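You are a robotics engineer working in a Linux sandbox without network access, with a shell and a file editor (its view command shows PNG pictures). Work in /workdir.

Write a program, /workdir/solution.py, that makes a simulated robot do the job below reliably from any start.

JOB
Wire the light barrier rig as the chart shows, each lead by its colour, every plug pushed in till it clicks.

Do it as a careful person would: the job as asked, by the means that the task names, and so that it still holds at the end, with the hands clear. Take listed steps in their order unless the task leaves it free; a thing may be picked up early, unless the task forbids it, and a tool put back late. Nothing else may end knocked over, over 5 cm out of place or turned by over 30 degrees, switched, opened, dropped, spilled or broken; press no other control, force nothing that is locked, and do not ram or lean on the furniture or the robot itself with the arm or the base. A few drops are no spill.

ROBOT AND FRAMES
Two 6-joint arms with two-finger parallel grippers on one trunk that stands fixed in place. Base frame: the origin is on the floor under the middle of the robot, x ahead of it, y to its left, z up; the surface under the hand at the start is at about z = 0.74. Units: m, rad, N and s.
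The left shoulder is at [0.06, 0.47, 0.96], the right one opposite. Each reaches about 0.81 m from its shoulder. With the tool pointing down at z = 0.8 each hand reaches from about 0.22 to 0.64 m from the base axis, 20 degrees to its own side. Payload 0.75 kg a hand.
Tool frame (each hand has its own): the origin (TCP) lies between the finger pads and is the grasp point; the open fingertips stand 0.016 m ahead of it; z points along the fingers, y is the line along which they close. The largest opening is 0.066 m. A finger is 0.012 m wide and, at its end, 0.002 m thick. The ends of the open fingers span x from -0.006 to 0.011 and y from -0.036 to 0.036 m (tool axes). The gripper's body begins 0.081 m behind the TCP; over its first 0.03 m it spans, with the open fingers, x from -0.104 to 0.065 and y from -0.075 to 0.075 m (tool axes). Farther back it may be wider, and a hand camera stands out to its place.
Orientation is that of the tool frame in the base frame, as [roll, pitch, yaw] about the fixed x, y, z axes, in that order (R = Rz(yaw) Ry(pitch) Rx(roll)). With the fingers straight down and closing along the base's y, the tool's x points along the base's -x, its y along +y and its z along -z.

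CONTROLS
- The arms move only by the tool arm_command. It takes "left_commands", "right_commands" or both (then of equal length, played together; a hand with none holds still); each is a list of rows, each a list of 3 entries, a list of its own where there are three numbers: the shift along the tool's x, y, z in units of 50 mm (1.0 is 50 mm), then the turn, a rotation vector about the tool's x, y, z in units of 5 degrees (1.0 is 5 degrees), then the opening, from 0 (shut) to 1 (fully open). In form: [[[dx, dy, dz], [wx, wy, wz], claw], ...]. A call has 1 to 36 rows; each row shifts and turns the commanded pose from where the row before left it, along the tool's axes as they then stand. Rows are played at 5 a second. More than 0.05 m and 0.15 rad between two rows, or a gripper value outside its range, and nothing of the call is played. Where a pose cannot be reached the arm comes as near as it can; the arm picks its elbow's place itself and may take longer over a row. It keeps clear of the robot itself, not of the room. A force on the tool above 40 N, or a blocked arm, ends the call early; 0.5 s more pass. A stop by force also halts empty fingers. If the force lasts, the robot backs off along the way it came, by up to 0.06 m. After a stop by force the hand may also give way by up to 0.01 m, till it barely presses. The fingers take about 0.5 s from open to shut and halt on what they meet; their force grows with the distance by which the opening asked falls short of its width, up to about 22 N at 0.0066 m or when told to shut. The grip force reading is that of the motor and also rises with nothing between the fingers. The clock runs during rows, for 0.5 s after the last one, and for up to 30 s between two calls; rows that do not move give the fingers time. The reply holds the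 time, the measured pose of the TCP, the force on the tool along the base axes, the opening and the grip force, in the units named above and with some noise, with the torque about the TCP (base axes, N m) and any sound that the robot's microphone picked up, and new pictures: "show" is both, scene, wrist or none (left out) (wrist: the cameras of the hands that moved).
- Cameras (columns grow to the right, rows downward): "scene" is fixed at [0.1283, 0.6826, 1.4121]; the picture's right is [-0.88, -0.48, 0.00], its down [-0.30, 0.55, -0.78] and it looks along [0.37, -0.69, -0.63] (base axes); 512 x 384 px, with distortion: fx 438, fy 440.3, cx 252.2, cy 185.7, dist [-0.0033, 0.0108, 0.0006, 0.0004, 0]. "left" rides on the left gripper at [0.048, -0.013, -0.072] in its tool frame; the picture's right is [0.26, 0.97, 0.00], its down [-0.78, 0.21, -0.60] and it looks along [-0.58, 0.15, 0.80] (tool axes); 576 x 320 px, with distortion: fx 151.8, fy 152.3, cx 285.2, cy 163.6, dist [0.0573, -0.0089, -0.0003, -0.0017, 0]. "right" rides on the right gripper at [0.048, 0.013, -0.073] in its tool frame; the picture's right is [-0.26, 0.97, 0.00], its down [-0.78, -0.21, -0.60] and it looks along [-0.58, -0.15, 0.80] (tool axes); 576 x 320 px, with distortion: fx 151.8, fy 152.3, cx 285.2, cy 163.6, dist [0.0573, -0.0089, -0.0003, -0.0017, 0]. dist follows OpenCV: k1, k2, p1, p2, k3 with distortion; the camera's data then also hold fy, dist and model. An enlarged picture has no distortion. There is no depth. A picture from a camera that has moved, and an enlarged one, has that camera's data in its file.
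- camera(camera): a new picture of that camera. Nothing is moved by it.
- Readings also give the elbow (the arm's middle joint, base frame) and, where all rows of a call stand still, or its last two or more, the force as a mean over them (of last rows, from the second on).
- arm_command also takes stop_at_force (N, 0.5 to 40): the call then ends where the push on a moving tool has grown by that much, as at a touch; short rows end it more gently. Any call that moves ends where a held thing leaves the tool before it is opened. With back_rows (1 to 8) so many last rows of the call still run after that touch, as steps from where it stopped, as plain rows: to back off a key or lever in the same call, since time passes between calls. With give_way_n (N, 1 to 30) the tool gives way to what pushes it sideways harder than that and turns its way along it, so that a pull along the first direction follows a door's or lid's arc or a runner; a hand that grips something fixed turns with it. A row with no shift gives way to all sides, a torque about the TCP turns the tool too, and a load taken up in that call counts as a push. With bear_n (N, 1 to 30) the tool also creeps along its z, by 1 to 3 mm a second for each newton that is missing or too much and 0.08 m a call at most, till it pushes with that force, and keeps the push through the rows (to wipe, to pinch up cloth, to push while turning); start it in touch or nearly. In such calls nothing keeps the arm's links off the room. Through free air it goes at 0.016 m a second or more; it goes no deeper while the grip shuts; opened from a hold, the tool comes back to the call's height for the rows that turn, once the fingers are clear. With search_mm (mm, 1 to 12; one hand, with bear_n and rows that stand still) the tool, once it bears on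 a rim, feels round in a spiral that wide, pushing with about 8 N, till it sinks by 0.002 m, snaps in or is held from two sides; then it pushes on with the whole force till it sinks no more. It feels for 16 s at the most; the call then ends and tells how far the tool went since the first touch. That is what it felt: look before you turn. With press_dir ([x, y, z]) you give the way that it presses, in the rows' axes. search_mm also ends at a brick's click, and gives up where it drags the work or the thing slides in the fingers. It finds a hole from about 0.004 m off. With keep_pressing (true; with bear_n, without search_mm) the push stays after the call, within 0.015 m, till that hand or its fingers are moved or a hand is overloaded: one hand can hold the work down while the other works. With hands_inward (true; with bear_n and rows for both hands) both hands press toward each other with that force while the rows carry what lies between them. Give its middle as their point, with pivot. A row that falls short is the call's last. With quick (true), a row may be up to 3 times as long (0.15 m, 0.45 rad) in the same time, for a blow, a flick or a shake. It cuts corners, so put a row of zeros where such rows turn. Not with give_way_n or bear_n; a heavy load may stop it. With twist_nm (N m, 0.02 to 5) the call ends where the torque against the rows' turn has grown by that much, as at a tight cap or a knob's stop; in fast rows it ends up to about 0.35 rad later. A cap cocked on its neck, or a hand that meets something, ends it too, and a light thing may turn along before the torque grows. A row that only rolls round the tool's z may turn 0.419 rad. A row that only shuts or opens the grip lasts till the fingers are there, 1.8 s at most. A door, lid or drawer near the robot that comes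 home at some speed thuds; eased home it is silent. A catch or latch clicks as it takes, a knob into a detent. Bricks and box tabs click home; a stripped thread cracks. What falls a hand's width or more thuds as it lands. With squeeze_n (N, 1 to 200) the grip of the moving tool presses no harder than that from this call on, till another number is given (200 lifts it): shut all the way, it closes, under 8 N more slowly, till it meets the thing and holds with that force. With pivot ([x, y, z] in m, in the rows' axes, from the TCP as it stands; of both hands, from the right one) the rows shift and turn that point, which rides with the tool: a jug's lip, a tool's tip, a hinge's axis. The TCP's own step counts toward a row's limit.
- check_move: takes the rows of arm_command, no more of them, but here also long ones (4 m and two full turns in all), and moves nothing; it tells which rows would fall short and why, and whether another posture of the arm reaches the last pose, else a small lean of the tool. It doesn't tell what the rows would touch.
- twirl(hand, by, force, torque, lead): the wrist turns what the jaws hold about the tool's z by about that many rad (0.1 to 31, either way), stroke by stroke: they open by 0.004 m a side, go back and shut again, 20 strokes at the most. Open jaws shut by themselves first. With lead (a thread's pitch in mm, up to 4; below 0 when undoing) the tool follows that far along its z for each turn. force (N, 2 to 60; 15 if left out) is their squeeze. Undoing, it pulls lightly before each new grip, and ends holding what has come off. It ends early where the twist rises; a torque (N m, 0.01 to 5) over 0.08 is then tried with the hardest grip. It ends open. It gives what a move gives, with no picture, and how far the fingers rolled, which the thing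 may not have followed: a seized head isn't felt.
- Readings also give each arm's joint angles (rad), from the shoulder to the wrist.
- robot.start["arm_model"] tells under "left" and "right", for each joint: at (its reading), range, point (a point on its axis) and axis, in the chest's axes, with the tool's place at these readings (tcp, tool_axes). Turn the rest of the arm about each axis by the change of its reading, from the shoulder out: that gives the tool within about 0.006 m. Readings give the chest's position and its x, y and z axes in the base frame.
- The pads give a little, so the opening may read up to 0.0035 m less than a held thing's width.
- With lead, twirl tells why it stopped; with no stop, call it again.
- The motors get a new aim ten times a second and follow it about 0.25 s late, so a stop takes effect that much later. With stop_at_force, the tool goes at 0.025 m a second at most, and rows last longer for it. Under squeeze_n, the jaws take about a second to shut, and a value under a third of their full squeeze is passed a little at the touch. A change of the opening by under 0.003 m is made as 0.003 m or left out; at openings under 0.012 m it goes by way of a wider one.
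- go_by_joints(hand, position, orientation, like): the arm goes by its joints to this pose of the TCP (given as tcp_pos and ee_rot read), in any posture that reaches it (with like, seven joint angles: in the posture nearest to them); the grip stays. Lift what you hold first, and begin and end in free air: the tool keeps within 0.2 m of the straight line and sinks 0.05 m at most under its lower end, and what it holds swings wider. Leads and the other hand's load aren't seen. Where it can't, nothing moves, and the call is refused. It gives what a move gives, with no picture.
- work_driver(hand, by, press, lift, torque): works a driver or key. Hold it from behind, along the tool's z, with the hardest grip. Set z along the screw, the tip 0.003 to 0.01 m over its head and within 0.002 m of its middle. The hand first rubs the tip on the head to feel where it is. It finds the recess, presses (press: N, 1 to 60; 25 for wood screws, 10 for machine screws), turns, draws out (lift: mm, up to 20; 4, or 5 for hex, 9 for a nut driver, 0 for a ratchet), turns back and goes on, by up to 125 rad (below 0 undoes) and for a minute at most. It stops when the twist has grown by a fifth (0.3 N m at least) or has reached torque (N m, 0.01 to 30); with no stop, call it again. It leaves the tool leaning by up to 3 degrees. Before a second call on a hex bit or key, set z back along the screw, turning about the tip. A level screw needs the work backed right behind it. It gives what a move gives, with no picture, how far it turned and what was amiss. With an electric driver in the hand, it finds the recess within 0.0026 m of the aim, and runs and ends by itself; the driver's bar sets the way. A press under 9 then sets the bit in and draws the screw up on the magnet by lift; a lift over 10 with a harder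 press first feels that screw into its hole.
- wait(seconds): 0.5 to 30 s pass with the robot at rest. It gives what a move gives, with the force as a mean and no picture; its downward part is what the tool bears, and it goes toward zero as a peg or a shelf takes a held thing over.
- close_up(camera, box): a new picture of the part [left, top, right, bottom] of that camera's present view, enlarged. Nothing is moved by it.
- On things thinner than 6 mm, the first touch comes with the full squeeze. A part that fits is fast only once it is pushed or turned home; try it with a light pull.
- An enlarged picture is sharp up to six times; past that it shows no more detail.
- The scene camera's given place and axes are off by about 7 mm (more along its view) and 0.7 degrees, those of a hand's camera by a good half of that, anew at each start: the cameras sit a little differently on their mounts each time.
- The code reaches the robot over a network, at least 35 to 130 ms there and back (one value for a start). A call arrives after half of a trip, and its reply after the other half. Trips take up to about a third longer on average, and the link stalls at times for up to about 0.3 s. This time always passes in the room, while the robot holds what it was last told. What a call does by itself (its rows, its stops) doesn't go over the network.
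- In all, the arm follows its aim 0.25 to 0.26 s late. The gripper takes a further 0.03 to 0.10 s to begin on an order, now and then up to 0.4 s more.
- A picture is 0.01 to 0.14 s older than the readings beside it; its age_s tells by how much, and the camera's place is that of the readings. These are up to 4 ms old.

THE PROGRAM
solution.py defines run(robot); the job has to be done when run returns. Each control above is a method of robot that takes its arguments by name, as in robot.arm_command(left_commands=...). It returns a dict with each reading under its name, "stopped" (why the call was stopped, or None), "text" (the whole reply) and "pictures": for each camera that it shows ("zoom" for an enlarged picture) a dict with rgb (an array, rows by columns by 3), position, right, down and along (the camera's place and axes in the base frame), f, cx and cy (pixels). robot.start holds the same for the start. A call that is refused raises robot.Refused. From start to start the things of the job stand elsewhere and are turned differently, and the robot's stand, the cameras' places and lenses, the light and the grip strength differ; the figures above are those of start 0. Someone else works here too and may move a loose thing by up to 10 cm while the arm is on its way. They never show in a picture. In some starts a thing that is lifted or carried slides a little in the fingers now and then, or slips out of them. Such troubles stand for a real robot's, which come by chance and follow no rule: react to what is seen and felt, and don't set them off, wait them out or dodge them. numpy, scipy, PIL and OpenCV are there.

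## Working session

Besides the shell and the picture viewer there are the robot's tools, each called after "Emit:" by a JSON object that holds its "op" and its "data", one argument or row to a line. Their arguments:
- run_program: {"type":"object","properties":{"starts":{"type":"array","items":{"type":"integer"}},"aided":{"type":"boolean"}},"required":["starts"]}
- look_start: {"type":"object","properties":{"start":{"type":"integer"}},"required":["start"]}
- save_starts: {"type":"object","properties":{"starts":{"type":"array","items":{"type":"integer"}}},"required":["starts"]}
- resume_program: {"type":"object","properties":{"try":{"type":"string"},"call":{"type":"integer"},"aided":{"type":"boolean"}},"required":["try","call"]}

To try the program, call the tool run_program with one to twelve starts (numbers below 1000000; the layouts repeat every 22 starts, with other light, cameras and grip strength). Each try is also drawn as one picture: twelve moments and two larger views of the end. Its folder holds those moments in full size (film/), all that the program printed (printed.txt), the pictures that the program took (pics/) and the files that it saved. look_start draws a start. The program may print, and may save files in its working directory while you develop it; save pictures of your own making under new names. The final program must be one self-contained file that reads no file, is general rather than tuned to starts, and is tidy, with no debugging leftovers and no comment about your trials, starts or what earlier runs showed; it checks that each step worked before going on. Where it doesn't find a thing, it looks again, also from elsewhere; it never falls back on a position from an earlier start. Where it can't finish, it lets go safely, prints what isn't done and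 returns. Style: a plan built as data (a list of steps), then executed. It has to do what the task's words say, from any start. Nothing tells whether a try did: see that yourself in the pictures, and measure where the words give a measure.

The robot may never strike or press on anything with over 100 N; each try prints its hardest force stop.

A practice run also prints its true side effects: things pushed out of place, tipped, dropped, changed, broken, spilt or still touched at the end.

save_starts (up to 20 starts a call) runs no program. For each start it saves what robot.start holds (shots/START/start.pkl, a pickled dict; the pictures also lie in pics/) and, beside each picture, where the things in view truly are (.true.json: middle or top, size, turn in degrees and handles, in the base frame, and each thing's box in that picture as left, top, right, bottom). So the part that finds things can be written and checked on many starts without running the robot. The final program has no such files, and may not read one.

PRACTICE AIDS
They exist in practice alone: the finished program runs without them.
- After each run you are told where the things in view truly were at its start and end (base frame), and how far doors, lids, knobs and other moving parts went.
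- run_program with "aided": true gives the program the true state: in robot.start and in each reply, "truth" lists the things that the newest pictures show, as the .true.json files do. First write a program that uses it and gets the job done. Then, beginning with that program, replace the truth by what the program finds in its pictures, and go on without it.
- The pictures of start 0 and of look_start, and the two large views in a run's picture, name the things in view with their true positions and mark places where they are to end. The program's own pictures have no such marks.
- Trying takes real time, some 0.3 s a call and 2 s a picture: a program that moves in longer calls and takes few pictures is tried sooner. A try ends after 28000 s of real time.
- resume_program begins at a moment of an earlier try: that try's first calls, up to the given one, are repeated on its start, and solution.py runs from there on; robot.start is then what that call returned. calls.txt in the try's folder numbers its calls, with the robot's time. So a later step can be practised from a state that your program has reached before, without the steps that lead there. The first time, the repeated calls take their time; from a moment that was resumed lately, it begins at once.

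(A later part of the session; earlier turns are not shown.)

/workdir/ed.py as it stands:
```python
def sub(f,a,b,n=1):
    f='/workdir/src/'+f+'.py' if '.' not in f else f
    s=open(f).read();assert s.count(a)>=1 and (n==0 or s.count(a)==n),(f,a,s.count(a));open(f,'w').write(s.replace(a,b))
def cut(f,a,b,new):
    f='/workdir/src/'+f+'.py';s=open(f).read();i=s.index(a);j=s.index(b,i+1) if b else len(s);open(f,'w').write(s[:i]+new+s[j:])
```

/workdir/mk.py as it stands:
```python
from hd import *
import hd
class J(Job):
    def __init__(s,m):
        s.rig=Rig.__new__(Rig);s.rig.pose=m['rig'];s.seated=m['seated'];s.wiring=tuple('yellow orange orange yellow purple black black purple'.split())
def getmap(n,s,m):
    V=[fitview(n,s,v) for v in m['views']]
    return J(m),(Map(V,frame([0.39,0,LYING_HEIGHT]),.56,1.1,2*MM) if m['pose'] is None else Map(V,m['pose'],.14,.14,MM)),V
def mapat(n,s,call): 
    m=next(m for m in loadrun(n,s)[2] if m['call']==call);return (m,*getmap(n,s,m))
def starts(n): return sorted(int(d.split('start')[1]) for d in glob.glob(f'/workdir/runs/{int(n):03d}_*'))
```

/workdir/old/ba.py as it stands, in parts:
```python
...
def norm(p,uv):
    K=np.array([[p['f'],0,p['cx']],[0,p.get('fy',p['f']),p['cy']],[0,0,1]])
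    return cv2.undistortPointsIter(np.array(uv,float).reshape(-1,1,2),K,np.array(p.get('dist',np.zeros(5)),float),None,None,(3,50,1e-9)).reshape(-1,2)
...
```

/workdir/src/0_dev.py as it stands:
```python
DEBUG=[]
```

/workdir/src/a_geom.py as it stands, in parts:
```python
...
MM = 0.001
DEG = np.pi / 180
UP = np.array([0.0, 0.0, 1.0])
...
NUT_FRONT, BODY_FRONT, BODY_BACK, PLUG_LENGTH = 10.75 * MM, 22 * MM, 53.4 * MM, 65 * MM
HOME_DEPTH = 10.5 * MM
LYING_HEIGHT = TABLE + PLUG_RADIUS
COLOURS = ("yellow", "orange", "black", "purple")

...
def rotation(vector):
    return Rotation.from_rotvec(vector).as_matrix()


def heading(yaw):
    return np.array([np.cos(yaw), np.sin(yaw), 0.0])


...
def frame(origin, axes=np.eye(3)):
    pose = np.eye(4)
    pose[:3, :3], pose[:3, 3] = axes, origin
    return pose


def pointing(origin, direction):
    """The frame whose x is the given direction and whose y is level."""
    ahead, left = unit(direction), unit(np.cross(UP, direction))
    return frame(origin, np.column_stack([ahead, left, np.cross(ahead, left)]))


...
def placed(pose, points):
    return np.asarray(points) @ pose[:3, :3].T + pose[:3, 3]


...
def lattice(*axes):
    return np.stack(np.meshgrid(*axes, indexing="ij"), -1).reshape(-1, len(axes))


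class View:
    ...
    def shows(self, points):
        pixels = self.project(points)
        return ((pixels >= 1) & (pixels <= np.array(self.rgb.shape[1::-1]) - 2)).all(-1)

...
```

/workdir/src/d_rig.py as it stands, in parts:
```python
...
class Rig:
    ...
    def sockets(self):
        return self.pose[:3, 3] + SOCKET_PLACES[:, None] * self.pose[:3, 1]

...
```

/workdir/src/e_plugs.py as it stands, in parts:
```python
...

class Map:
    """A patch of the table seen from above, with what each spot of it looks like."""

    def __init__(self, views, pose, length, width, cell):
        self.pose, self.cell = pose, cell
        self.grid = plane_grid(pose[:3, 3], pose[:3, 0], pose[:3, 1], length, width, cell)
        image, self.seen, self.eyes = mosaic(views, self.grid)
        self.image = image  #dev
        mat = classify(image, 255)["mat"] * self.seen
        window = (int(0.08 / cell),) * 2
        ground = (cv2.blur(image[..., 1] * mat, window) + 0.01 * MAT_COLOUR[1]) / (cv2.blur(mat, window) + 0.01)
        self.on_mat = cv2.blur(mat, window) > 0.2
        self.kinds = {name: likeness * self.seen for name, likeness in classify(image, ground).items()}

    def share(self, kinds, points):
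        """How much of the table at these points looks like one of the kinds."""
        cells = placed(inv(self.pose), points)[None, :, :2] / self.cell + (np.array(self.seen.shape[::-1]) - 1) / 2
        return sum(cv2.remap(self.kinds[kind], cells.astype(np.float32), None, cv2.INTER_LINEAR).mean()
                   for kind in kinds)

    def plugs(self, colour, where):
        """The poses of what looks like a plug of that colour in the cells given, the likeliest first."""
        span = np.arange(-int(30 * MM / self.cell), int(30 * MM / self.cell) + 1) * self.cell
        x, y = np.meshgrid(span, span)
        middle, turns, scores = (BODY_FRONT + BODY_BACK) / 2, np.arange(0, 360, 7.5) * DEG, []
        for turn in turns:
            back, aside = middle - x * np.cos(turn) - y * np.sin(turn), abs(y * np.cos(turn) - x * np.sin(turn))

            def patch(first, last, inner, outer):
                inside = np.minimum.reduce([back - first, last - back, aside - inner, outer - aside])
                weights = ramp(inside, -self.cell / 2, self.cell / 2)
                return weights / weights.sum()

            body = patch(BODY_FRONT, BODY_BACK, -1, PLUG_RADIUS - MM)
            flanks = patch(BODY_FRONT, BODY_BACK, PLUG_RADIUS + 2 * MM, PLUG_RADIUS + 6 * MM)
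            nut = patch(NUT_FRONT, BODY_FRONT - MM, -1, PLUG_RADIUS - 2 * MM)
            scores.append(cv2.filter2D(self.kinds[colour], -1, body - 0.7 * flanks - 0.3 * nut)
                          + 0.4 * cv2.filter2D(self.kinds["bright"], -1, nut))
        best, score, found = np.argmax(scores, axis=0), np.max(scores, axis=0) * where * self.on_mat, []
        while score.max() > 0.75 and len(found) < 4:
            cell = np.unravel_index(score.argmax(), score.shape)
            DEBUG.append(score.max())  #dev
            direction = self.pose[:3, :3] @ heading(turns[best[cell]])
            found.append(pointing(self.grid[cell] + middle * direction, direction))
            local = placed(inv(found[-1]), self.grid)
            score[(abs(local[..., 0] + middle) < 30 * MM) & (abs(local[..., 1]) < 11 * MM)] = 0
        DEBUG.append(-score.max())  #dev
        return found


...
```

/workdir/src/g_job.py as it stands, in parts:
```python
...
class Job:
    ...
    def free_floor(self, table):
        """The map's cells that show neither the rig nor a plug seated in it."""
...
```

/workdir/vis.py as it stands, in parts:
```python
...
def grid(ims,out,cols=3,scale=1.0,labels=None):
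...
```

```bash
cd /workdir && cat > e1.py <<'E'
from ed import *
sub('e_plugs','''        self.on_mat = cv2.blur(mat, window) > 0.2
''','')
cut('e_plugs','    def share(','    def plugs(','''    def share(self, kinds, points):
        """How much of the table at these points, or at each row of them, looks like one of the kinds."""
        cells = placed(inv(self.pose), points)[..., :2] / self.cell + (np.array(self.seen.shape[::-1]) - 1) / 2
        rows = cells.reshape(-1, *cells.shape[-2:]).astype(np.float32)
        return sum(cv2.remap(self.kinds[kind], rows, None, cv2.INTER_LINEAR).mean(1).reshape(cells.shape[:-2])
                   for kind in kinds)

    def flanks(self, kinds, plug, lengthwise, sideways):
        """The lesser of the kinds' shares in two strips, given in mm, to the left and right of a plug."""
        strip = lattice(np.arange(*lengthwise), np.arange(*sideways), [0]) * MM
        return self.share(kinds, placed(plug, [strip, strip * [1, -1, 1]])).min()

    def cable_near(self, colour, guess, shifts, turns, stretch):
        """The best match for a stretch (mm) of cable along the guess, shifted aside and turned, and its share."""
        poses = [guess @ frame([0, shift * MM, 0], rotation(turn * DEG * UP)) for shift, turn in lattice(shifts, turns)]
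        line, beside = (lattice(np.arange(*stretch), sides, [0]) * MM for sides in ([-1, 1], [-7, 7]))
        shares = (self.share([colour], np.array([placed(pose, line) for pose in poses]))
                  - 0.7 * self.share([colour], np.array([placed(pose, beside) for pose in poses])))
        best = (shares - abs(lattice(shifts, turns)) @ [0.01, 0.003]).argmax()
        return poses[best], shares[best]

    def trace(self, colour, start):
        """Poses along the cable that runs on from the start, as far as it shows."""
        course, hidden = [start], 0
        while hidden < 7 and len(course) < CABLE_LENGTH / TRACE_STEP:
            pose, share = self.cable_near(colour, course[-1] @ frame([TRACE_STEP, 0, 0]),
                                          np.arange(-1 - 2 * hidden, 2 + 2 * hidden), np.arange(-40, 41, 5), (0, 18))
            hidden = 0 if share > 0.25 else hidden + 1
            course.append(course[-1] @ frame([TRACE_STEP, 0, 0]) if hidden else pose)
        return course[:len(course) - hidden]

''')
cut('e_plugs','        best, score, found =','        DEBUG.append(-score','''        best, score, found = np.argmax(scores, axis=0), np.max(scores, axis=0) * where, []
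        while score.max() > 0.75 and len(found) < 4:
            cell = np.unravel_index(score.argmax(), score.shape)
            direction = self.pose[:3, :3] @ heading(turns[best[cell]])
            plug = pointing(self.grid[cell] + middle * direction, direction)
            if self.flanks(["mat"], plug, (-53, -10), (9, 35)) > 0.15:
                found.append(plug)
                DEBUG.append(score.max())  #dev
            local = placed(inv(plug), self.grid)
            score[(abs(local[..., 0] + middle) < 30 * MM) & (abs(local[..., 1]) < 11 * MM)] = 0
''')
sub('e_plugs','class Map:','TRACE_STEP = 8 * MM\nABOUT_TURN = frame(np.zeros(3), rotation(np.pi * UP))\n\n\nclass Map:')
sub('a_geom','HOME_DEPTH = 10.5 * MM\n','HOME_DEPTH = 10.5 * MM\nCABLE_LENGTH = 0.56\n')
E
python e1.py; cat > t2.py <<'E'
from mk import *
import os
ims=[];lab=[]
for s,c,col,sock in [(3,235,'purple',7),(3,471,'black',5),(5,444,'black',5),(6,502,'black',5),(7,459,'black',5),(8,478,'black',5),(20,356,'orange',2),(21,391,'orange',2),(19,808,'yellow',0),(1,766,'black',5),(20,508,'black',5),(2,477,'black',5)]:
    m,job,M,V=mapat(20,s,c);t=time.time()
    P=M.plugs(col,job.free_floor(M));t1=time.time()-t
    boot=job.rig.sockets[sock]-(PLUG_LENGTH-HOME_DEPTH)*job.rig.inward
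    eye=M.eyes.reshape(-1,3)[norm(M.grid-boot,axis=-1).argmin()]
    p=eye+(boot-eye)*(eye[2]-LYING_HEIGHT)/(eye[2]-boot[2])
    C=M.trace(col,pointing(p,-job.rig.inward));im=np.clip(M.image,0,255).astype(np.uint8).copy()
    px=lambda p:tuple(np.round(placed(inv(M.pose),p)[:2]/M.cell+(np.array(M.seen.shape[::-1])-1)/2).astype(int).tolist())
    for q in C: cv2.circle(im,px(q[:3,3]),1,(255,0,0),-1)
    for q in P: cv2.circle(im,px(q[:3,3]),4,(0,255,255),1)
    print(s,len(P),len(C),'%.1f %.1f'%(t1,time.time()-t-t1),end=' | ')
    ims.append(np.ascontiguousarray(np.rot90(im[::-1][90:-90,:-20])));lab.append(f'{s}')
os.remove('v/a.png');vis.grid(ims,'v/a.png',4,1,lab)
E
python t2.py
```

```text
3 0 47 0.7 0.1 | 3 0 69 0.6 0.1 | 5 1 70 0.6 0.1 | 6 0 70 0.6 0.1 | 7 1 70 0.7 0.1 | 8 1 70 0.6 0.1 | 20 0 29 0.6 0.1 | 21 0 3 0.6 0.0 | 19 0 34 0.6 0.1 | 1 4 68 0.6 0.1 | 20 4 39 0.6 0.1 | 2 3 29 0.6 0.1 | 
```

View /workdir/v/a.png

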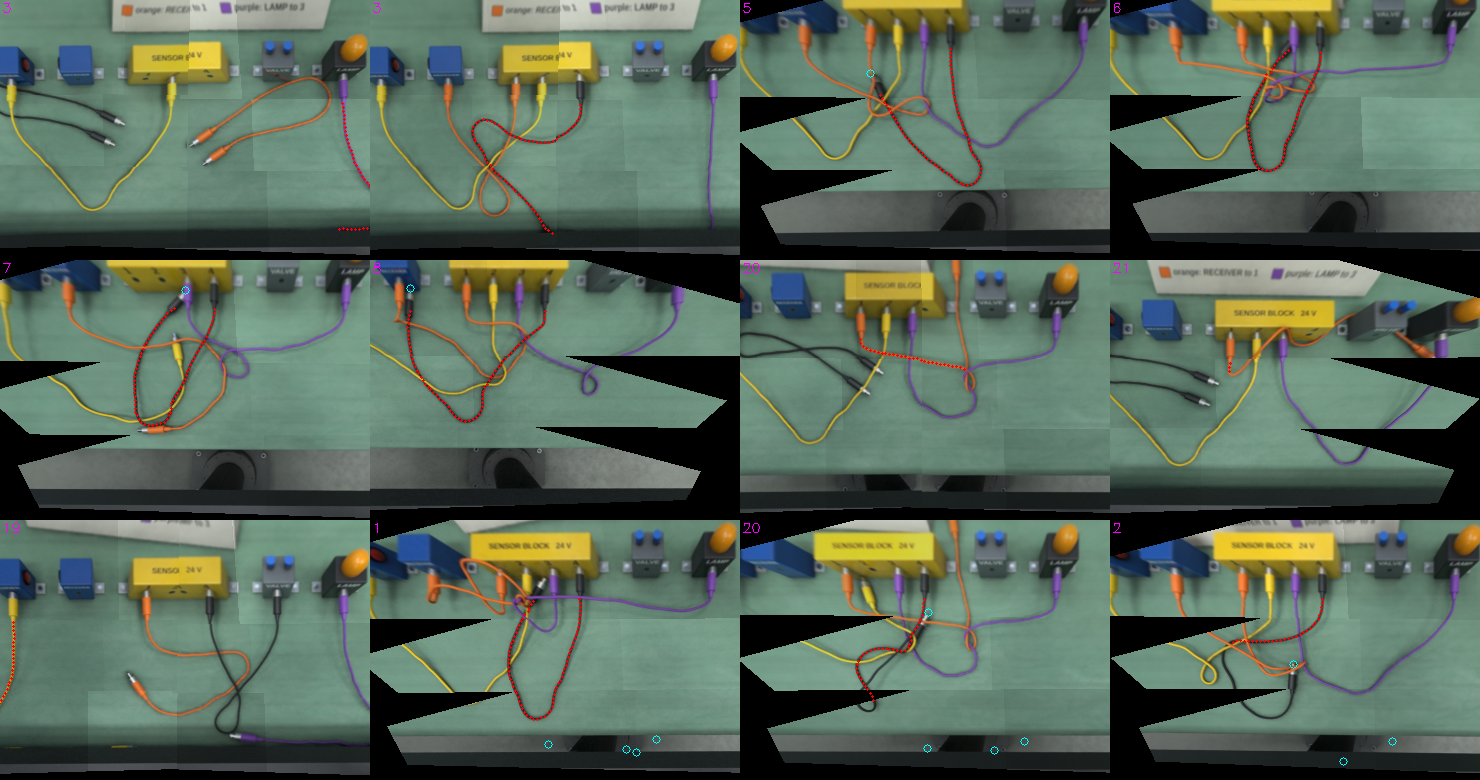

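```bash
cd /workdir && ls && wc -l src/*.py && cat src/a_geom.py src/b_arm.py
```

```text
aims.py
base.py
brief.py
build.py
devtail.py
e1.py
ed.py
hd.py
kin.py
lay.py
maps.py
mk.py
mont.py
old
pics
pics.py
pushes.py
runs
shots
showlog.py
solution.py
src
start0
stops.py
t1.py
t2.py
t3.py
t4.py
tr.py
v
vis.py
x1.py
    1 src/0_dev.py
  176 src/a_geom.py
  210 src/b_arm.py
  104 src/c_see.py
  142 src/d_rig.py
  141 src/e_plugs.py
   73 src/f_grips.py
  410 src/g_job.py
 1257 total
"""Wire the light barrier rig as its chart shows.

The hands first measure the sockets, which also calibrates their joints and cameras, and read the
chart. From that a plan is built as a list of steps, and each step is carried out and checked.
"""
import copy
import itertools
import re
from collections import Counter
from dataclasses import dataclass
from typing import Callable

import cv2
import numpy as np
from numpy.linalg import inv, norm
from scipy.optimize import least_squares
from scipy.spatial.transform import Rotation
from scipy.special import ndtr

MM = 0.001
DEG = np.pi / 180
UP = np.array([0.0, 0.0, 1.0])
TABLE = 0.74
MAT_COLOUR = np.array([106.0, 140.0, 122.0])

# The rig: a row of level sockets, each marked by a thin bright ring.
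SOCKET_HEIGHT = TABLE + 36 * MM
RING_RADIUS = 5.61 * MM
RING_WIDTH = 0.65 * MM
PORT_PITCH = 48 * MM
SOCKET_NAMES = ("SENDER", "RECEIVER", "port 1", "port 2", "port 3", "port 4", "VALVE", "LAMP")
SOCKET_PLACES = np.array([315, 195, 72, 24, -24, -72, -195, -315]) * MM
DEVICE_HEIGHTS = np.array([64, 64, 64, 64, 64, 64, 88, 104]) * MM
PORTS = (2, 3, 4, 5)

# A plug, measured back from its tip: pin, metal nut, coloured body, boot.
PLUG_RADIUS = 7.5 * MM
NUT_FRONT, BODY_FRONT, BODY_BACK, PLUG_LENGTH = 10.75 * MM, 22 * MM, 53.4 * MM, 65 * MM
HOME_DEPTH = 10.5 * MM
CABLE_LENGTH = 0.56
LYING_HEIGHT = TABLE + PLUG_RADIUS
COLOURS = ("yellow", "orange", "black", "purple")


class Setback(Exception):
    """An action did not have the effect that it should."""


# ---------------------------------------------------------------------------------- geometry

def unit(v):
    v = np.asarray(v, float)
    return v / norm(v, axis=-1, keepdims=True)


def rotation(vector):
    return Rotation.from_rotvec(vector).as_matrix()


def heading(yaw):
    return np.array([np.cos(yaw), np.sin(yaw), 0.0])


def yaw_of(v):
    return np.arctan2(v[1], v[0])


def wrapped(angle):
    return (angle + np.pi) % (2 * np.pi) - np.pi


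def frame(origin, axes=np.eye(3)):
    pose = np.eye(4)
    pose[:3, :3], pose[:3, 3] = axes, origin
    return pose


def pointing(origin, direction):
    """The frame whose x is the given direction and whose y is level."""
    ahead, left = unit(direction), unit(np.cross(UP, direction))
    return frame(origin, np.column_stack([ahead, left, np.cross(ahead, left)]))


def attitude(yaw, pitch=0.0, roll=0.0):
    """Tool axes for fingers that point down, swung forward by pitch and to the left by roll."""
    return Rotation.from_euler("ZXY", [yaw, roll, -pitch]).as_matrix() @ np.diag([-1.0, 1.0, -1.0])


def placed(pose, points):
    return np.asarray(points) @ pose[:3, :3].T + pose[:3, 3]


def shifted(pose, shift):
    return frame(pose[:3, 3] + shift, pose[:3, :3])


def nudged(pose, twist):
    """The pose shifted by twist[:3] and turned about its own origin by twist[3:]."""
    return frame(pose[:3, 3] + twist[:3], rotation(twist[3:]) @ pose[:3, :3])


def twist_between(start, end):
    return np.r_[end[:3, 3] - start[:3, 3], Rotation.from_matrix(end[:3, :3] @ start[:3, :3].T).as_rotvec()]


def plane_grid(centre, across, down, width, height, cell):
    """The points of a rectangle in space, laid out like the pixels of a picture."""
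    u, v = (cell * (np.arange(n) - (n - 1) / 2) for n in (round(width / cell), round(height / cell)))
    return centre + u[None, :, None] * across + v[:, None, None] * down


def lattice(*axes):
    return np.stack(np.meshgrid(*axes, indexing="ij"), -1).reshape(-1, len(axes))


class View:
    """A hand camera's picture, with its lens and its pose."""

    def __init__(self, picture, arm):
        self.rgb = (picture["rgb"] * arm.colour_gain).astype(np.float32)
        self.focal = np.array([picture["f"], picture.get("fy") or picture["f"]])
        self.centre = np.array([picture["cx"], picture["cy"]])
        self.radial = picture.get("dist", (0.0, 0.0))[:2]
        axes = Rotation.from_matrix(np.column_stack([picture[key] for key in ("right", "down", "along")]))
        self.read_pose = frame(picture["position"], axes.as_matrix())
        self.arm, self.joints, self.read_tool = arm, arm.joints, arm.read_pose
        self.opening = arm.reading("opening")
        self.locate()

    def locate(self):
        """Work out where the tool and the camera truly were, by the arm's present calibration."""
        self.tool = self.arm.corrected(self.read_tool, self.joints)
        self.pose = self.tool @ self.arm.mount_error() @ inv(self.read_tool) @ self.read_pose
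        self.origin, self.axes = self.pose[:3, 3], self.pose[:3, :3]

    def project(self, points):
        local = (points - self.origin) @ self.axes
        flat = np.clip(local[..., :2] / np.maximum(local[..., 2:], 1e-4), -9, 9)
        r2 = np.minimum((flat * flat).sum(-1, keepdims=True), 5.0)
        return flat * (1 + r2 * (self.radial[0] + r2 * self.radial[1])) * self.focal + self.centre

    def rays(self, pixels):
        flat = (np.asarray(pixels, float) - self.centre) / self.focal
        return unit(np.concatenate([flat, np.ones_like(flat[..., :1])], -1) @ self.axes.T)

    def on_plane(self, pixels, point, normal):
        rays = self.rays(pixels)
        return self.origin + rays * ((point - self.origin) @ normal / (rays @ normal))[..., None]

    def shows(self, points):
        pixels = self.project(points)
        return ((pixels >= 1) & (pixels <= np.array(self.rgb.shape[1::-1]) - 2)).all(-1)

    def shows_freely(self, points, margin=1.5 * MM):
        """Which points are in the picture and not behind one of the hand's own fingers."""
        eye = placed(inv(self.tool), self.origin) - FINGER_APEX
        rays, free = (points - self.origin) @ self.tool[:3, :3], self.shows(points)
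        for back in np.arange(0, 61, 12) * MM:
            share = (-back - eye[2]) / np.maximum(rays[..., 2], 1e-6)
            x, y = eye[0] + share * rays[..., 0], eye[1] + share * rays[..., 1]
            free &= (share > 1) | (x > 0.3 * back + margin) | (abs(y) < self.opening / 2 + 0.1 * back - margin)
        return free

    def sample(self, pixels, image=None):
        return cv2.remap(self.rgb if image is None else image, pixels.astype(np.float32), None,
                         cv2.INTER_LINEAR, borderMode=cv2.BORDER_REPLICATE)

    def pixel_size(self, point):
        return (point - self.origin) @ self.axes[:, 2] / self.focal[0]

    def flatten(self, grid):
        """The picture redrawn on a plane grid."""
        middle = grid[len(grid) // 2, grid.shape[1] // 2]
        blur = np.clip(0.5 * norm(grid[0, 1] - grid[0, 0]) / self.pixel_size(middle), 0.4, 3.0)
        return self.sample(self.project(grid), cv2.GaussianBlur(self.rgb, (0, 0), blur))


# -------------------------------------------------------------------------------------- arms

FULL_OPENING = 66 * MM
FINGER_APEX = np.array([8.7, 0.0, 16.0]) * MM
JOINT_STIFFNESS = np.array([70.0, 220.0, 300.0, 70.0, 135.0, 10.0])
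JOINT_DROOP = np.array([0.0, -7.0, 2.0, -4.0, -2.0, 1.0]) * 1e-3
JOINT_FRICTION = np.array([1.5, 13.0, 6.5, 2.0, 3.0, 3.0]) * 1e-3
ALL_JOINTS, STIFF_ELBOW = [0, 1, 2, 3, 4, 5], [0, 1, 4]


class Chain:
    """The kinematics of one arm."""

    def __init__(self, start, side):
        model, chest = start["arm_model"][side], np.array(start["chest position"])
        self.used = [i for i, axis in enumerate(model["axis"]) if np.any(axis)]
        self.axes = unit(np.array(model["axis"])[self.used])
        self.points = np.array(model["point"])[self.used] + chest
        self.rest = np.array(model["at"])[self.used]
        self.limits = np.array(model["range"])[self.used]
        self.tool = frame(model["tcp"] + chest, Rotation.from_matrix(np.transpose(model["tool_axes"])).as_matrix())

    def pose_and_jacobian(self, joints):
        axes, points, link = [], [], np.eye(4)
        for axis, point, turn in zip(self.axes, self.points, rotation(self.axes * (joints - self.rest)[:, None])):
            axes.append(link[:3, :3] @ axis)
            points.append(placed(link, point))
            link = link @ frame(point - turn @ point, turn)
        pose = link @ self.tool
        return pose, np.hstack([np.cross(axes, pose[:3, 3] - points), axes]).T

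    def pose(self, joints):
        return self.pose_and_jacobian(joints)[0]

    def solve(self, goal, joints=None):
        """The joint angles, elbow up, that put the tool at the goal; None if there are none."""
        if joints is None:
            sense, bearing = self.axes[0, 2], yaw_of(goal[:3, 3] - self.points[0])
            swivel = wrapped(bearing - yaw_of(np.cross(goal[:3, 1], UP)))
            joints = np.array([sense * bearing, 0.4, 1.7, 0.0, 1.0, sense * swivel])
        for _ in range(30):
            pose, jacobian = self.pose_and_jacobian(joints)
            miss = twist_between(pose, goal)
            if norm(miss) < 1e-5:
                return joints
            step = np.linalg.solve(jacobian.T @ jacobian + 1e-6 * np.eye(6), jacobian.T @ miss)
            joints = joints + step * min(1.0, 0.4 / norm(step))
        return None

    def leeway(self, goal):
        """How far (rad) the joints stay from their stops, a stretched elbow and a straight wrist."""
        joints = self.solve(goal)
        if joints is None:
            return -1.0
        return min((joints - self.limits[:, 0]).min(), (self.limits[:, 1] - joints).min(),
                   joints[2] - 0.5, joints[4] - 0.1)


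class Arm:
    """One arm with its gripper and camera. Poses are true ones unless they are called read."""

    def __init__(self, robot, side):
        self.robot, self.side, self.reply = robot, side, robot.start
        self.sign = 1 if side == "left" else -1
        self.chain = Chain(robot.start, side)
        self.joint_errors, self.mount_twist = np.zeros(6), np.zeros(6)
        self.aim, self.goal, self.claw = self.read_pose, self.pose, 1.0
        self.lean, self.heard, self.colour_gain = np.zeros(6), [], np.ones(3)
        self.lens = View(robot.start["pictures"][side], self)

    def reading(self, name):
        return np.array(self.reply[f"{self.side}_{name}"])

    @property
    def joints(self):
        return self.reading("joint angles")[self.chain.used]

    @property
    def read_pose(self):
        return frame(self.reading("tcp_pos"), Rotation.from_euler("xyz", self.reading("ee_rot")).as_matrix())

    @property
    def pose(self):
        return self.corrected(self.read_pose, self.joints)

    @property
    def jacobian(self):
        return self.chain.pose_and_jacobian(self.joints + self.joint_errors)[1]

    def corrected(self, read_pose, joints):
        return self.chain.pose(joints + self.joint_errors) @ inv(self.chain.pose(joints)) @ read_pose

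    def mount_error(self):
        return nudged(frame(FINGER_APEX), self.mount_twist) @ frame(-FINGER_APEX)

    def station(self, x, y, z, yaw, pitch, roll=0):
        """A pose given in m and degrees for the left hand, mirrored for the right."""
        return frame([x, self.sign * y, z], attitude(self.sign * yaw * DEG, pitch * DEG, self.sign * roll * DEG))

    def rows(self, aims):
        """The command rows that lead the commanded pose through the aims."""
        rows = []
        for start, end in zip([self.aim] + aims, aims):
            twist = twist_between(np.eye(4), inv(start) @ end)
            count = int(max(norm(twist[:3]) / 0.045, norm(twist[3:]) / 0.145)) + 1
            shift, turn = twist[:3] / count, twist[3:] / count
            rows += [[(rotation(-i * turn) @ shift / 0.05).tolist(), (turn / (5 * DEG)).tolist(), float(self.claw)]
                     for i in range(count)]
        return rows

    def steer(self, aims, **options):
        rows = self.rows(aims)
        for first in range(0, len(rows), 36):
            self.reply = self.robot.arm_command(**{f"{self.side}_commands": rows[first:first + 36]},
                                                show="none", **options)
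            self.heard += re.findall(r"\w+", str(self.reply.get("heard", "")))
            if self.reply["stopped"] or "out of reach" in self.reply["text"]:
                self.aim, self.goal = self.read_pose, self.pose
                raise Setback(self.reply["stopped"] or f"the {self.side} hand fell short")
        self.aim = aims[-1]

    def route(self, goals, stride):
        """Aims on straight lines through the goals, leading each joint by what its friction takes."""
        joints, aims = self.joints, []
        for goal in goals:
            first, last = joints, self.chain.solve(goal)
            if last is None:
                raise Setback(f"the {self.side} hand cannot reach that far")
            last = last - self.joint_errors
            start, end = self.chain.pose(first)[:3, 3], self.chain.pose(last)[:3, 3]
            count = int(max(norm(end - start) / stride, abs(last - first).max() / 0.12)) + 1
            for share in np.arange(1, count + 1) / count:
                between = first + share * (last - first)
                on_line = frame(start + share * (end - start), self.chain.pose(between)[:3, :3])
                solved = self.chain.solve(on_line, between)
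                before, joints = joints, between if solved is None else solved
                self.lean_toward(joints - before)
                aims.append(self.chain.pose(joints + JOINT_DROOP + JOINT_FRICTION * self.lean))
        return aims

    def lean_toward(self, turns):
        """Note which way (-1 to 1) each joint is driven against its friction, and give the change."""
        before, self.lean = self.lean, np.clip(self.lean + turns / 0.002, -1, 1)
        return self.lean - before

    def move(self, *goals, stride=35 * MM):
        self.steer(self.route(goals, stride))
        self.goal = goals[-1]

    def edge_to(self, goal, gain=0.5):
        """A short move that also makes up for a share of what the last one missed."""
        step = twist_between(self.goal, goal) + gain * twist_between(self.pose, self.goal)
        reversal = 0.8 * JOINT_FRICTION * self.lean_toward(np.linalg.solve(self.jacobian, step))
        self.steer([nudged(self.aim, step + self.jacobian @ reversal)])
        self.goal = goal

    def press(self, direction, forces, moving):
        """Add each of the forces in turn to the present push, following what gives way with the moving joints.

        The other joints only bear their load, so their friction stays out of the force reading.
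        """
        aim, start, joints, jacobian = self.aim, self.pose[:3, 3], self.joints, self.jacobian
        turns = np.zeros(6)
        turns[moving] = np.linalg.solve(jacobian[:len(moving), moving], np.r_[direction, 0, 0, 0][:len(moving)])
        reversal, self.lean = JOINT_FRICTION * (np.sign(turns) - self.lean), np.sign(turns)
        for force in forces:
            advance = (self.pose[:3, 3] - start) @ direction
            lead = reversal + advance * turns + force * direction @ jacobian[:3] / JOINT_STIFFNESS
            self.steer([nudged(aim, twist_between(self.chain.pose(joints), self.chain.pose(joints + lead)))])
            yield force

    def relax(self):
        """Stay in place and stop pushing."""
        self.lean = np.zeros(6)
        self.steer([self.chain.pose(self.joints + JOINT_DROOP)])
        self.goal = self.pose

    def set_opening(self, width):
        self.claw = width / FULL_OPENING
        self.steer([self.aim] * 2)

    def zoom(self, box):
        reply = self.robot.close_up(camera=self.side, box=[float(edge) for edge in box])
        return View(reply["pictures"]["zoom"], self)

    def present_view(self):
        """The camera's whole field as it stands now, without a new picture."""
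        view = copy.copy(self.lens)
        view.read_pose = self.read_pose @ inv(view.read_tool) @ view.read_pose
        view.joints, view.read_tool, view.opening = self.joints, self.read_pose, self.reading("opening")
        view.locate()
        return view

    def look_at(self, points):
        """An enlarged picture that takes in all the points."""
        pixels = self.present_view().project(np.asarray(points))
        size = np.array(self.lens.rgb.shape[1::-1])
        half = size * np.clip((np.ptp(pixels, axis=0) / size).max(), 1 / 6, 0.9) / 2
        middle = np.clip((pixels.min(0) + pixels.max(0)) / 2, half, size - half)
        return self.zoom(np.r_[middle - half, middle + half])

    def look_around(self, point, radius):
        return self.look_at(point + radius * np.vstack([np.eye(3), -np.eye(3)]))

    def look_wide(self):
        """The two enlarged halves of the strip that the fingers leave free."""
        height, width = self.lens.rgb.shape[:2]
        return [self.zoom([left, 0, left + width / 2, height / 2]) for left in (0, width / 2)]
```

```bash
cd /workdir && cat src/c_see.py src/d_rig.py
```

```text
# ------------------------------------------------------------------------- colours and edges

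def ramp(value, none, full):
    return np.clip((value - none) / (full - none), 0, 1).astype(np.float32)


def classify(rgb, ground):
    """For each pixel, from 0 to 1, how much it looks like each material; ground is the backdrop's brightness."""
    logs = np.log(rgb + 8)
    red, blue, light = logs[..., 0] - logs[..., 1], logs[..., 2] - logs[..., 1], rgb.max(-1) / ground
    grey = ramp(abs(red), 0.2, 0.1) * ramp(abs(blue), 0.35, 0.2)
    return {"yellow": ramp(blue, -0.3, -0.6) * ramp(red, -0.15, 0.0) * ramp(red, 0.42, 0.3),
            "orange": ramp(red, 0.3, 0.42) * ramp(blue, -0.1, -0.3),
            "purple": ramp(blue, 0.15, 0.4) * ramp(red, 0.02, 0.2),
            "black": ramp(light, 0.75, 0.55) * ramp(abs(red), 0.22, 0.12) * ramp(abs(blue), 0.4, 0.25),
            "bright": grey * ramp(light, 0.6, 0.85),
            "mat": ramp(red, -0.1, -0.17) * ramp(abs(blue + 0.12), 0.3, 0.2)}


def mosaic(views, grid):
    """The views joined on a plane grid, which cells they show, and from where each cell was seen."""
    image, eyes = np.zeros((2, *grid.shape), np.float32)
    nearest = np.full(grid.shape[:2], np.inf)
    for view in views:
        distance = np.where(view.shows_freely(grid), norm(grid - view.origin, axis=-1), np.inf)
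        better = distance < nearest
        image[better], eyes[better], nearest[better] = view.flatten(grid)[better], view.origin, distance[better]
    return image, np.isfinite(nearest), eyes


def balance_colours(arm):
    """Set the camera's gains so that the mat, which fills most of its view, has its proper colour."""
    pixels = np.vstack([view.rgb[::4, ::4].reshape(-1, 3) for view in arm.look_wide()])
    mat = pixels[classify(pixels, 255)["mat"] > 0.1]
    if len(mat) > 0.1 * len(pixels):
        arm.colour_gain = arm.colour_gain * MAT_COLOUR / np.median(mat, axis=0)


def edge_normals(view, points, tangents):
    pixels = view.project(points)
    along = unit(view.project(points + 0.1 * MM * tangents) - pixels)
    return pixels, along, along[:, ::-1] * [-1, 1]


def snap_outline(view, image, outline, state, spread, reaches):
    """Adjust the state till outline(state), points with their tangents, lies on the image's edges.

    spread is how far the state is expected to be from zero, and reaches are the distances over
    which edges are sought, round by round. Also gives the share of points that found their edge.
    """
    image = cv2.GaussianBlur(image, (0, 0), 0.9)
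    for reach in reaches:
        points, tangents = outline(state)
        pixels, along, normals = edge_normals(view, points, tangents)
        span = max(2.5, reach / view.pixel_size(points.mean(0)))
        offsets = np.arange(-span - 1, span + 1.01, 0.25)
        across = pixels[:, None] + offsets[:, None] * normals[:, None]
        profiles = np.mean([view.sample(across + slide * along[:, None], image) for slide in (-2, 0, 2)], axis=0)
        slopes = norm(np.atleast_3d(profiles[:, 8:] - profiles[:, :-8]), axis=2)
        offsets = offsets[4:-4]
        peaks = (slopes * np.exp(-(offsets / span) ** 2)).argmax(1)
        strength = slopes[np.arange(len(peaks)), peaks]
        crest = np.maximum(slopes - 0.7 * strength[:, None], 1e-6) * (abs(offsets - offsets[peaks, None]) < 3)
        edges = pixels + np.average(np.broadcast_to(offsets, crest.shape), 1, crest)[:, None] * normals
        weights = ramp(strength, 3, 15) * view.shows(points)

        def misses(trial):
            return ((view.project(outline(trial)[0]) - edges) * normals).sum(1)

        state = least_squares(lambda trial: np.r_[np.arcsinh(misses(trial) / (0.1 * span)) * weights, trial / spread],
                              state, x_scale=spread, max_nfev=15).x
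    return state, np.mean((abs(misses(state)) < 1.5) & (weights > 0.3))


def finger_outline(opening):
    """Points and tangents, in the tool frame, on the fingertips' edges as the camera sees them."""
    corners = np.array([[14.7, 15.8, -15], [8.7, 1.6, 16], [8.7, 0, 16], [-1.2, 0, 16], [-12.6, 3.2, -15]]) * MM
    points, tangents = [], []
    for side, (first, last) in itertools.product((1, -1), ((0, 1), (2, 3), (3, 4))):
        start, end = (corners[[first, last]] + [0, opening / 2, 0]) * [1, side, 1]
        points += list(np.linspace(start, end, 12)[1:-1])
        tangents += [side * unit(end - start)] * 10
    return np.array(points), np.array(tangents)


def camera_shift(views):
    """How far the camera sits from its given place, from pictures of the open fingers before changing backdrops."""
    view = views[0]
    backdrop = np.max([cv2.GaussianBlur(each.rgb.max(-1), (0, 0), 0.7) for each in views], axis=0)
    backdrop = np.clip(backdrop, 40, 150)
    points, tangents = finger_outline(FULL_OPENING)

    def outline(shift):
        return placed(view.tool, points + view.arm.mount_twist[:3] - shift), tangents @ view.tool[:3, :3].T

    trials = lattice(*[np.arange(-16, 16.1, 1.25) * MM] * 3)
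    pixels, normals = view.project(outline(trials[:, None])[0]), edge_normals(view, *outline(0))[2]
    contrast = view.sample(pixels + 3 * normals, backdrop) - view.sample(pixels - 3 * normals, backdrop)
    shift, support = snap_outline(view, backdrop, outline, trials[contrast.sum(1).argmax()],
                                  np.full(3, 10 * MM), (1.5 * MM, 0.7 * MM))
    DEBUG.append(support)  #dev
    return shift if support > 0.5 else None


# ----------------------------------------------------------------------------------- the rig

def find_ring(view, guess, inward, width, height):
    """The most ring-like spot in a window on the rig's front."""
    cell = 0.5 * MM
    grid = plane_grid(guess, np.cross(inward, UP), -UP, width + 16 * MM, height + 16 * MM, cell)
    light = np.log(view.flatten(grid).sum(-1) + 30)
    spokes = []
    for angle in np.arange(16) * np.pi / 8:
        def at(radius):
            shift = np.float32([[1, 0, -radius * np.cos(angle) / cell], [0, 1, -radius * np.sin(angle) / cell]])
            return cv2.warpAffine(light, shift, light.shape[::-1], borderMode=cv2.BORDER_REPLICATE)
        spokes.append(np.maximum(at(RING_RADIUS - 0.3 * MM), at(RING_RADIUS + 0.4 * MM))
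                      - np.maximum.reduce([at(0), at(2 * MM), at(3.6 * MM)]))
    score = np.sort(spokes, axis=0)[1:6].mean(0) * view.shows(grid)
    return grid[np.unravel_index(score.argmax(), score.shape)], score.max()


def fit_ring(view, guess, inward, width=24 * MM, height=24 * MM):
    """The centre of the socket near the guess, its distance judged by its size; None if none shows."""
    centre, score = find_ring(view, guess, inward, width, height)
    if score < 0.08:
        return None
    for _ in range(2):
        pixel = view.pixel_size(centre)
        span = np.arange(-int(14 * MM / pixel), int(14 * MM / pixel) + 1, max(1, int(0.25 * MM / pixel)))
        pixels = lattice(span, span) + view.project(centre).astype(int)
        spots = view.on_plane(pixels, centre, inward)
        near = view.shows(spots) & (abs(norm(spots - centre, axis=1) - RING_RADIUS) < 1.4 * MM + 1.5 * pixel)
        if near.sum() < 40:
            return None
        rays, seen = view.rays(pixels[near]), view.rgb[pixels[near, 1], pixels[near, 0]]
        shading = np.c_[np.ones(len(rays)), unit(spots[near] - centre) @ pointing(centre, inward)[:3, 1:3]]

        def misfit(state):
            middle = centre + state[:3] * MM - view.origin
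            outside = norm(rays * (middle @ inward / (rays @ inward))[:, None] - middle, axis=1) - RING_RADIUS
            zones = ndtr((outside[:, None] + [1.0, RING_WIDTH / 2, -RING_WIDTH / 2]) / (pixel * np.exp(state[3])))
            basis = (zones[:, :, None] * shading[:, None]).reshape(len(rays), -1)
            return (seen - basis @ np.linalg.lstsq(basis, seen, rcond=None)[0]).ravel()

        fit = least_squares(misfit, np.zeros(4), method="lm", diff_step=1e-4, max_nfev=100)
        centre = centre + fit.x[:3] * MM
        if not 0.03 < view.pixel_size(centre) * view.focal[0] < 0.8:
            return None
    unexplained = fit.fun.var() / seen.var(0).mean()
    DEBUG.append((score, unexplained, np.exp(fit.x[3])))  #dev
    return centre if unexplained < 0.5 else None


def find_block(views):
    """Roughly where the yellow block is, or None."""
    grid = plane_grid(np.array([0.55, 0.0, SOCKET_HEIGHT]), -heading(90 * DEG), -heading(0), 0.9, 0.5, 3 * MM)
    image, seen, _ = mosaic(views, grid)
    yellow = (classify(image, 255)["yellow"] * seen > 0.5).astype(np.uint8)
    count, labels, stats, _ = cv2.connectedComponentsWithStats(cv2.erode(yellow, np.ones((7, 7), np.uint8)))
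    return grid[labels == 1 + stats[1:, cv2.CC_STAT_AREA].argmax()].mean(0) if count > 1 else None


def find_ports(view):
    """The block's four ports from left to right: the lowest even row of dark spots on yellow."""
    yellow = classify(cv2.GaussianBlur(view.rgb, (0, 0), 0.8), 255)["yellow"] > 0.5
    if not yellow.any():
        return None
    yellow &= view.rgb[..., 0] > 0.55 * np.median(view.rgb[yellow, 0])
    _, _, stats, middles = cv2.connectedComponentsWithStats((~yellow).astype(np.uint8))
    spots = view.on_plane(middles, SOCKET_HEIGHT * UP, UP)
    areas = stats[:, cv2.CC_STAT_AREA] * (view.pixel_size(spots) / RING_RADIUS) ** 2 / np.pi
    spots = sorted(spots[(areas > 0.3) & (areas < 2)], key=lambda spot: -spot[1])
    rows = []
    for row in itertools.combinations(spots, 4):
        gaps = np.diff(row, axis=0)
        if np.ptp(gaps, axis=0).max() < 0.15 * PORT_PITCH and abs(norm(gaps[1]) / PORT_PITCH - 1) < 0.25:
            rows.append(np.array(row))
    return min(rows, key=lambda row: row[:, 0].mean(), default=None)


def read_chart(views, rig):
    """The lead colour for each socket from left to right, or None.

    Under the chart's row of devices eight lines hang side by side, one from each socket. Scan
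    lines across the paper that cut just eight thin strokes, two of each colour, vote on their order.
    """
    votes = Counter()
    for slope in np.arange(-12, 13, 3) * DEG:
        axes = rig.pose[:3, :3] @ rotation([slope, 0, 0])
        grid = plane_grid(placed(rig.pose, [0.13, 0, 0.12]), -axes[:, 1], -axes[:, 2], 0.9, 0.3, MM)
        image, seen, _ = mosaic(views, grid[::3])
        white = np.percentile(image[seen].min(-1), 97) if seen.any() else 255
        paper = (image.min(-1) > 0.6 * white) & (image.min(-1) > 0.7 * image.max(-1))
        kinds = classify(image, 0.8 * white)
        likeness = np.stack([kinds[colour] * (0.3 if colour == "black" else 1) for colour in COLOURS], -1)
        for blank, row in zip(paper, likeness):
            changes = np.flatnonzero(np.diff(blank)) + 1
            strokes = [row[start:end].sum(0) for start, end in zip(changes, changes[1:])
                       if not blank[start] and 2 <= end - start <= 12]
            found = tuple(COLOURS[stroke.argmax()] for stroke in strokes if stroke.max() > 0.3)
            if sorted(found) == sorted(COLOURS * 2):
                votes[found] += 1
    DEBUG.append(votes)  #dev
    return next((found for found, count in votes.most_common(1) if count >= 3), None)


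class Rig:
    """The row of sockets. Its frame lies amid the block's ports, with x pointing into them."""

    def __init__(self, ports):
        self.pose = pointing(ports.mean(0), np.cross(ports[0] - ports[-1], UP))

    @property
    def inward(self):
        return self.pose[:3, 0]

    @property
    def sockets(self):
        return self.pose[:3, 3] + SOCKET_PLACES[:, None] * self.pose[:3, 1]

    def local(self, points):
        return placed(inv(self.pose), points)


def calibrate(rig, arms, sightings):
    """Fit the rig's place, the joints' zero errors and the cameras' turns to (view, socket, pixel) sightings."""
    def adopt(state):
        rig.pose = pointing([*state[:2], SOCKET_HEIGHT], heading(state[2]))
        for arm, errors in zip(arms, state[3:].reshape(len(arms), -1)):
            arm.joint_errors, arm.mount_twist[3:] = errors[:6].copy(), errors[6:]
        for view, _, _ in sightings:
            view.locate()

    def misfit(state):
        adopt(state)
        misses = [(view.project(rig.sockets[socket]) - pixel) / view.focal for view, socket, pixel in sightings]
        return np.r_[np.arcsinh(np.ravel(misses) / 0.002), state[3:] / usual]

    usual = np.tile([20, 10, 10, 35, 20, 40, 6, 6, 6], len(arms)) * 1e-3
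    start = np.r_[rig.pose[:2, 3], yaw_of(rig.inward),
                  np.ravel([np.r_[arm.joint_errors, arm.mount_twist[3:]] for arm in arms])]
    fit = least_squares(misfit, start, x_scale=0.01, ftol=1e-4, max_nfev=30)
    adopt(fit.x)
    return np.sinh(fit.fun[:2 * len(sightings)]) * 2  #dev
```

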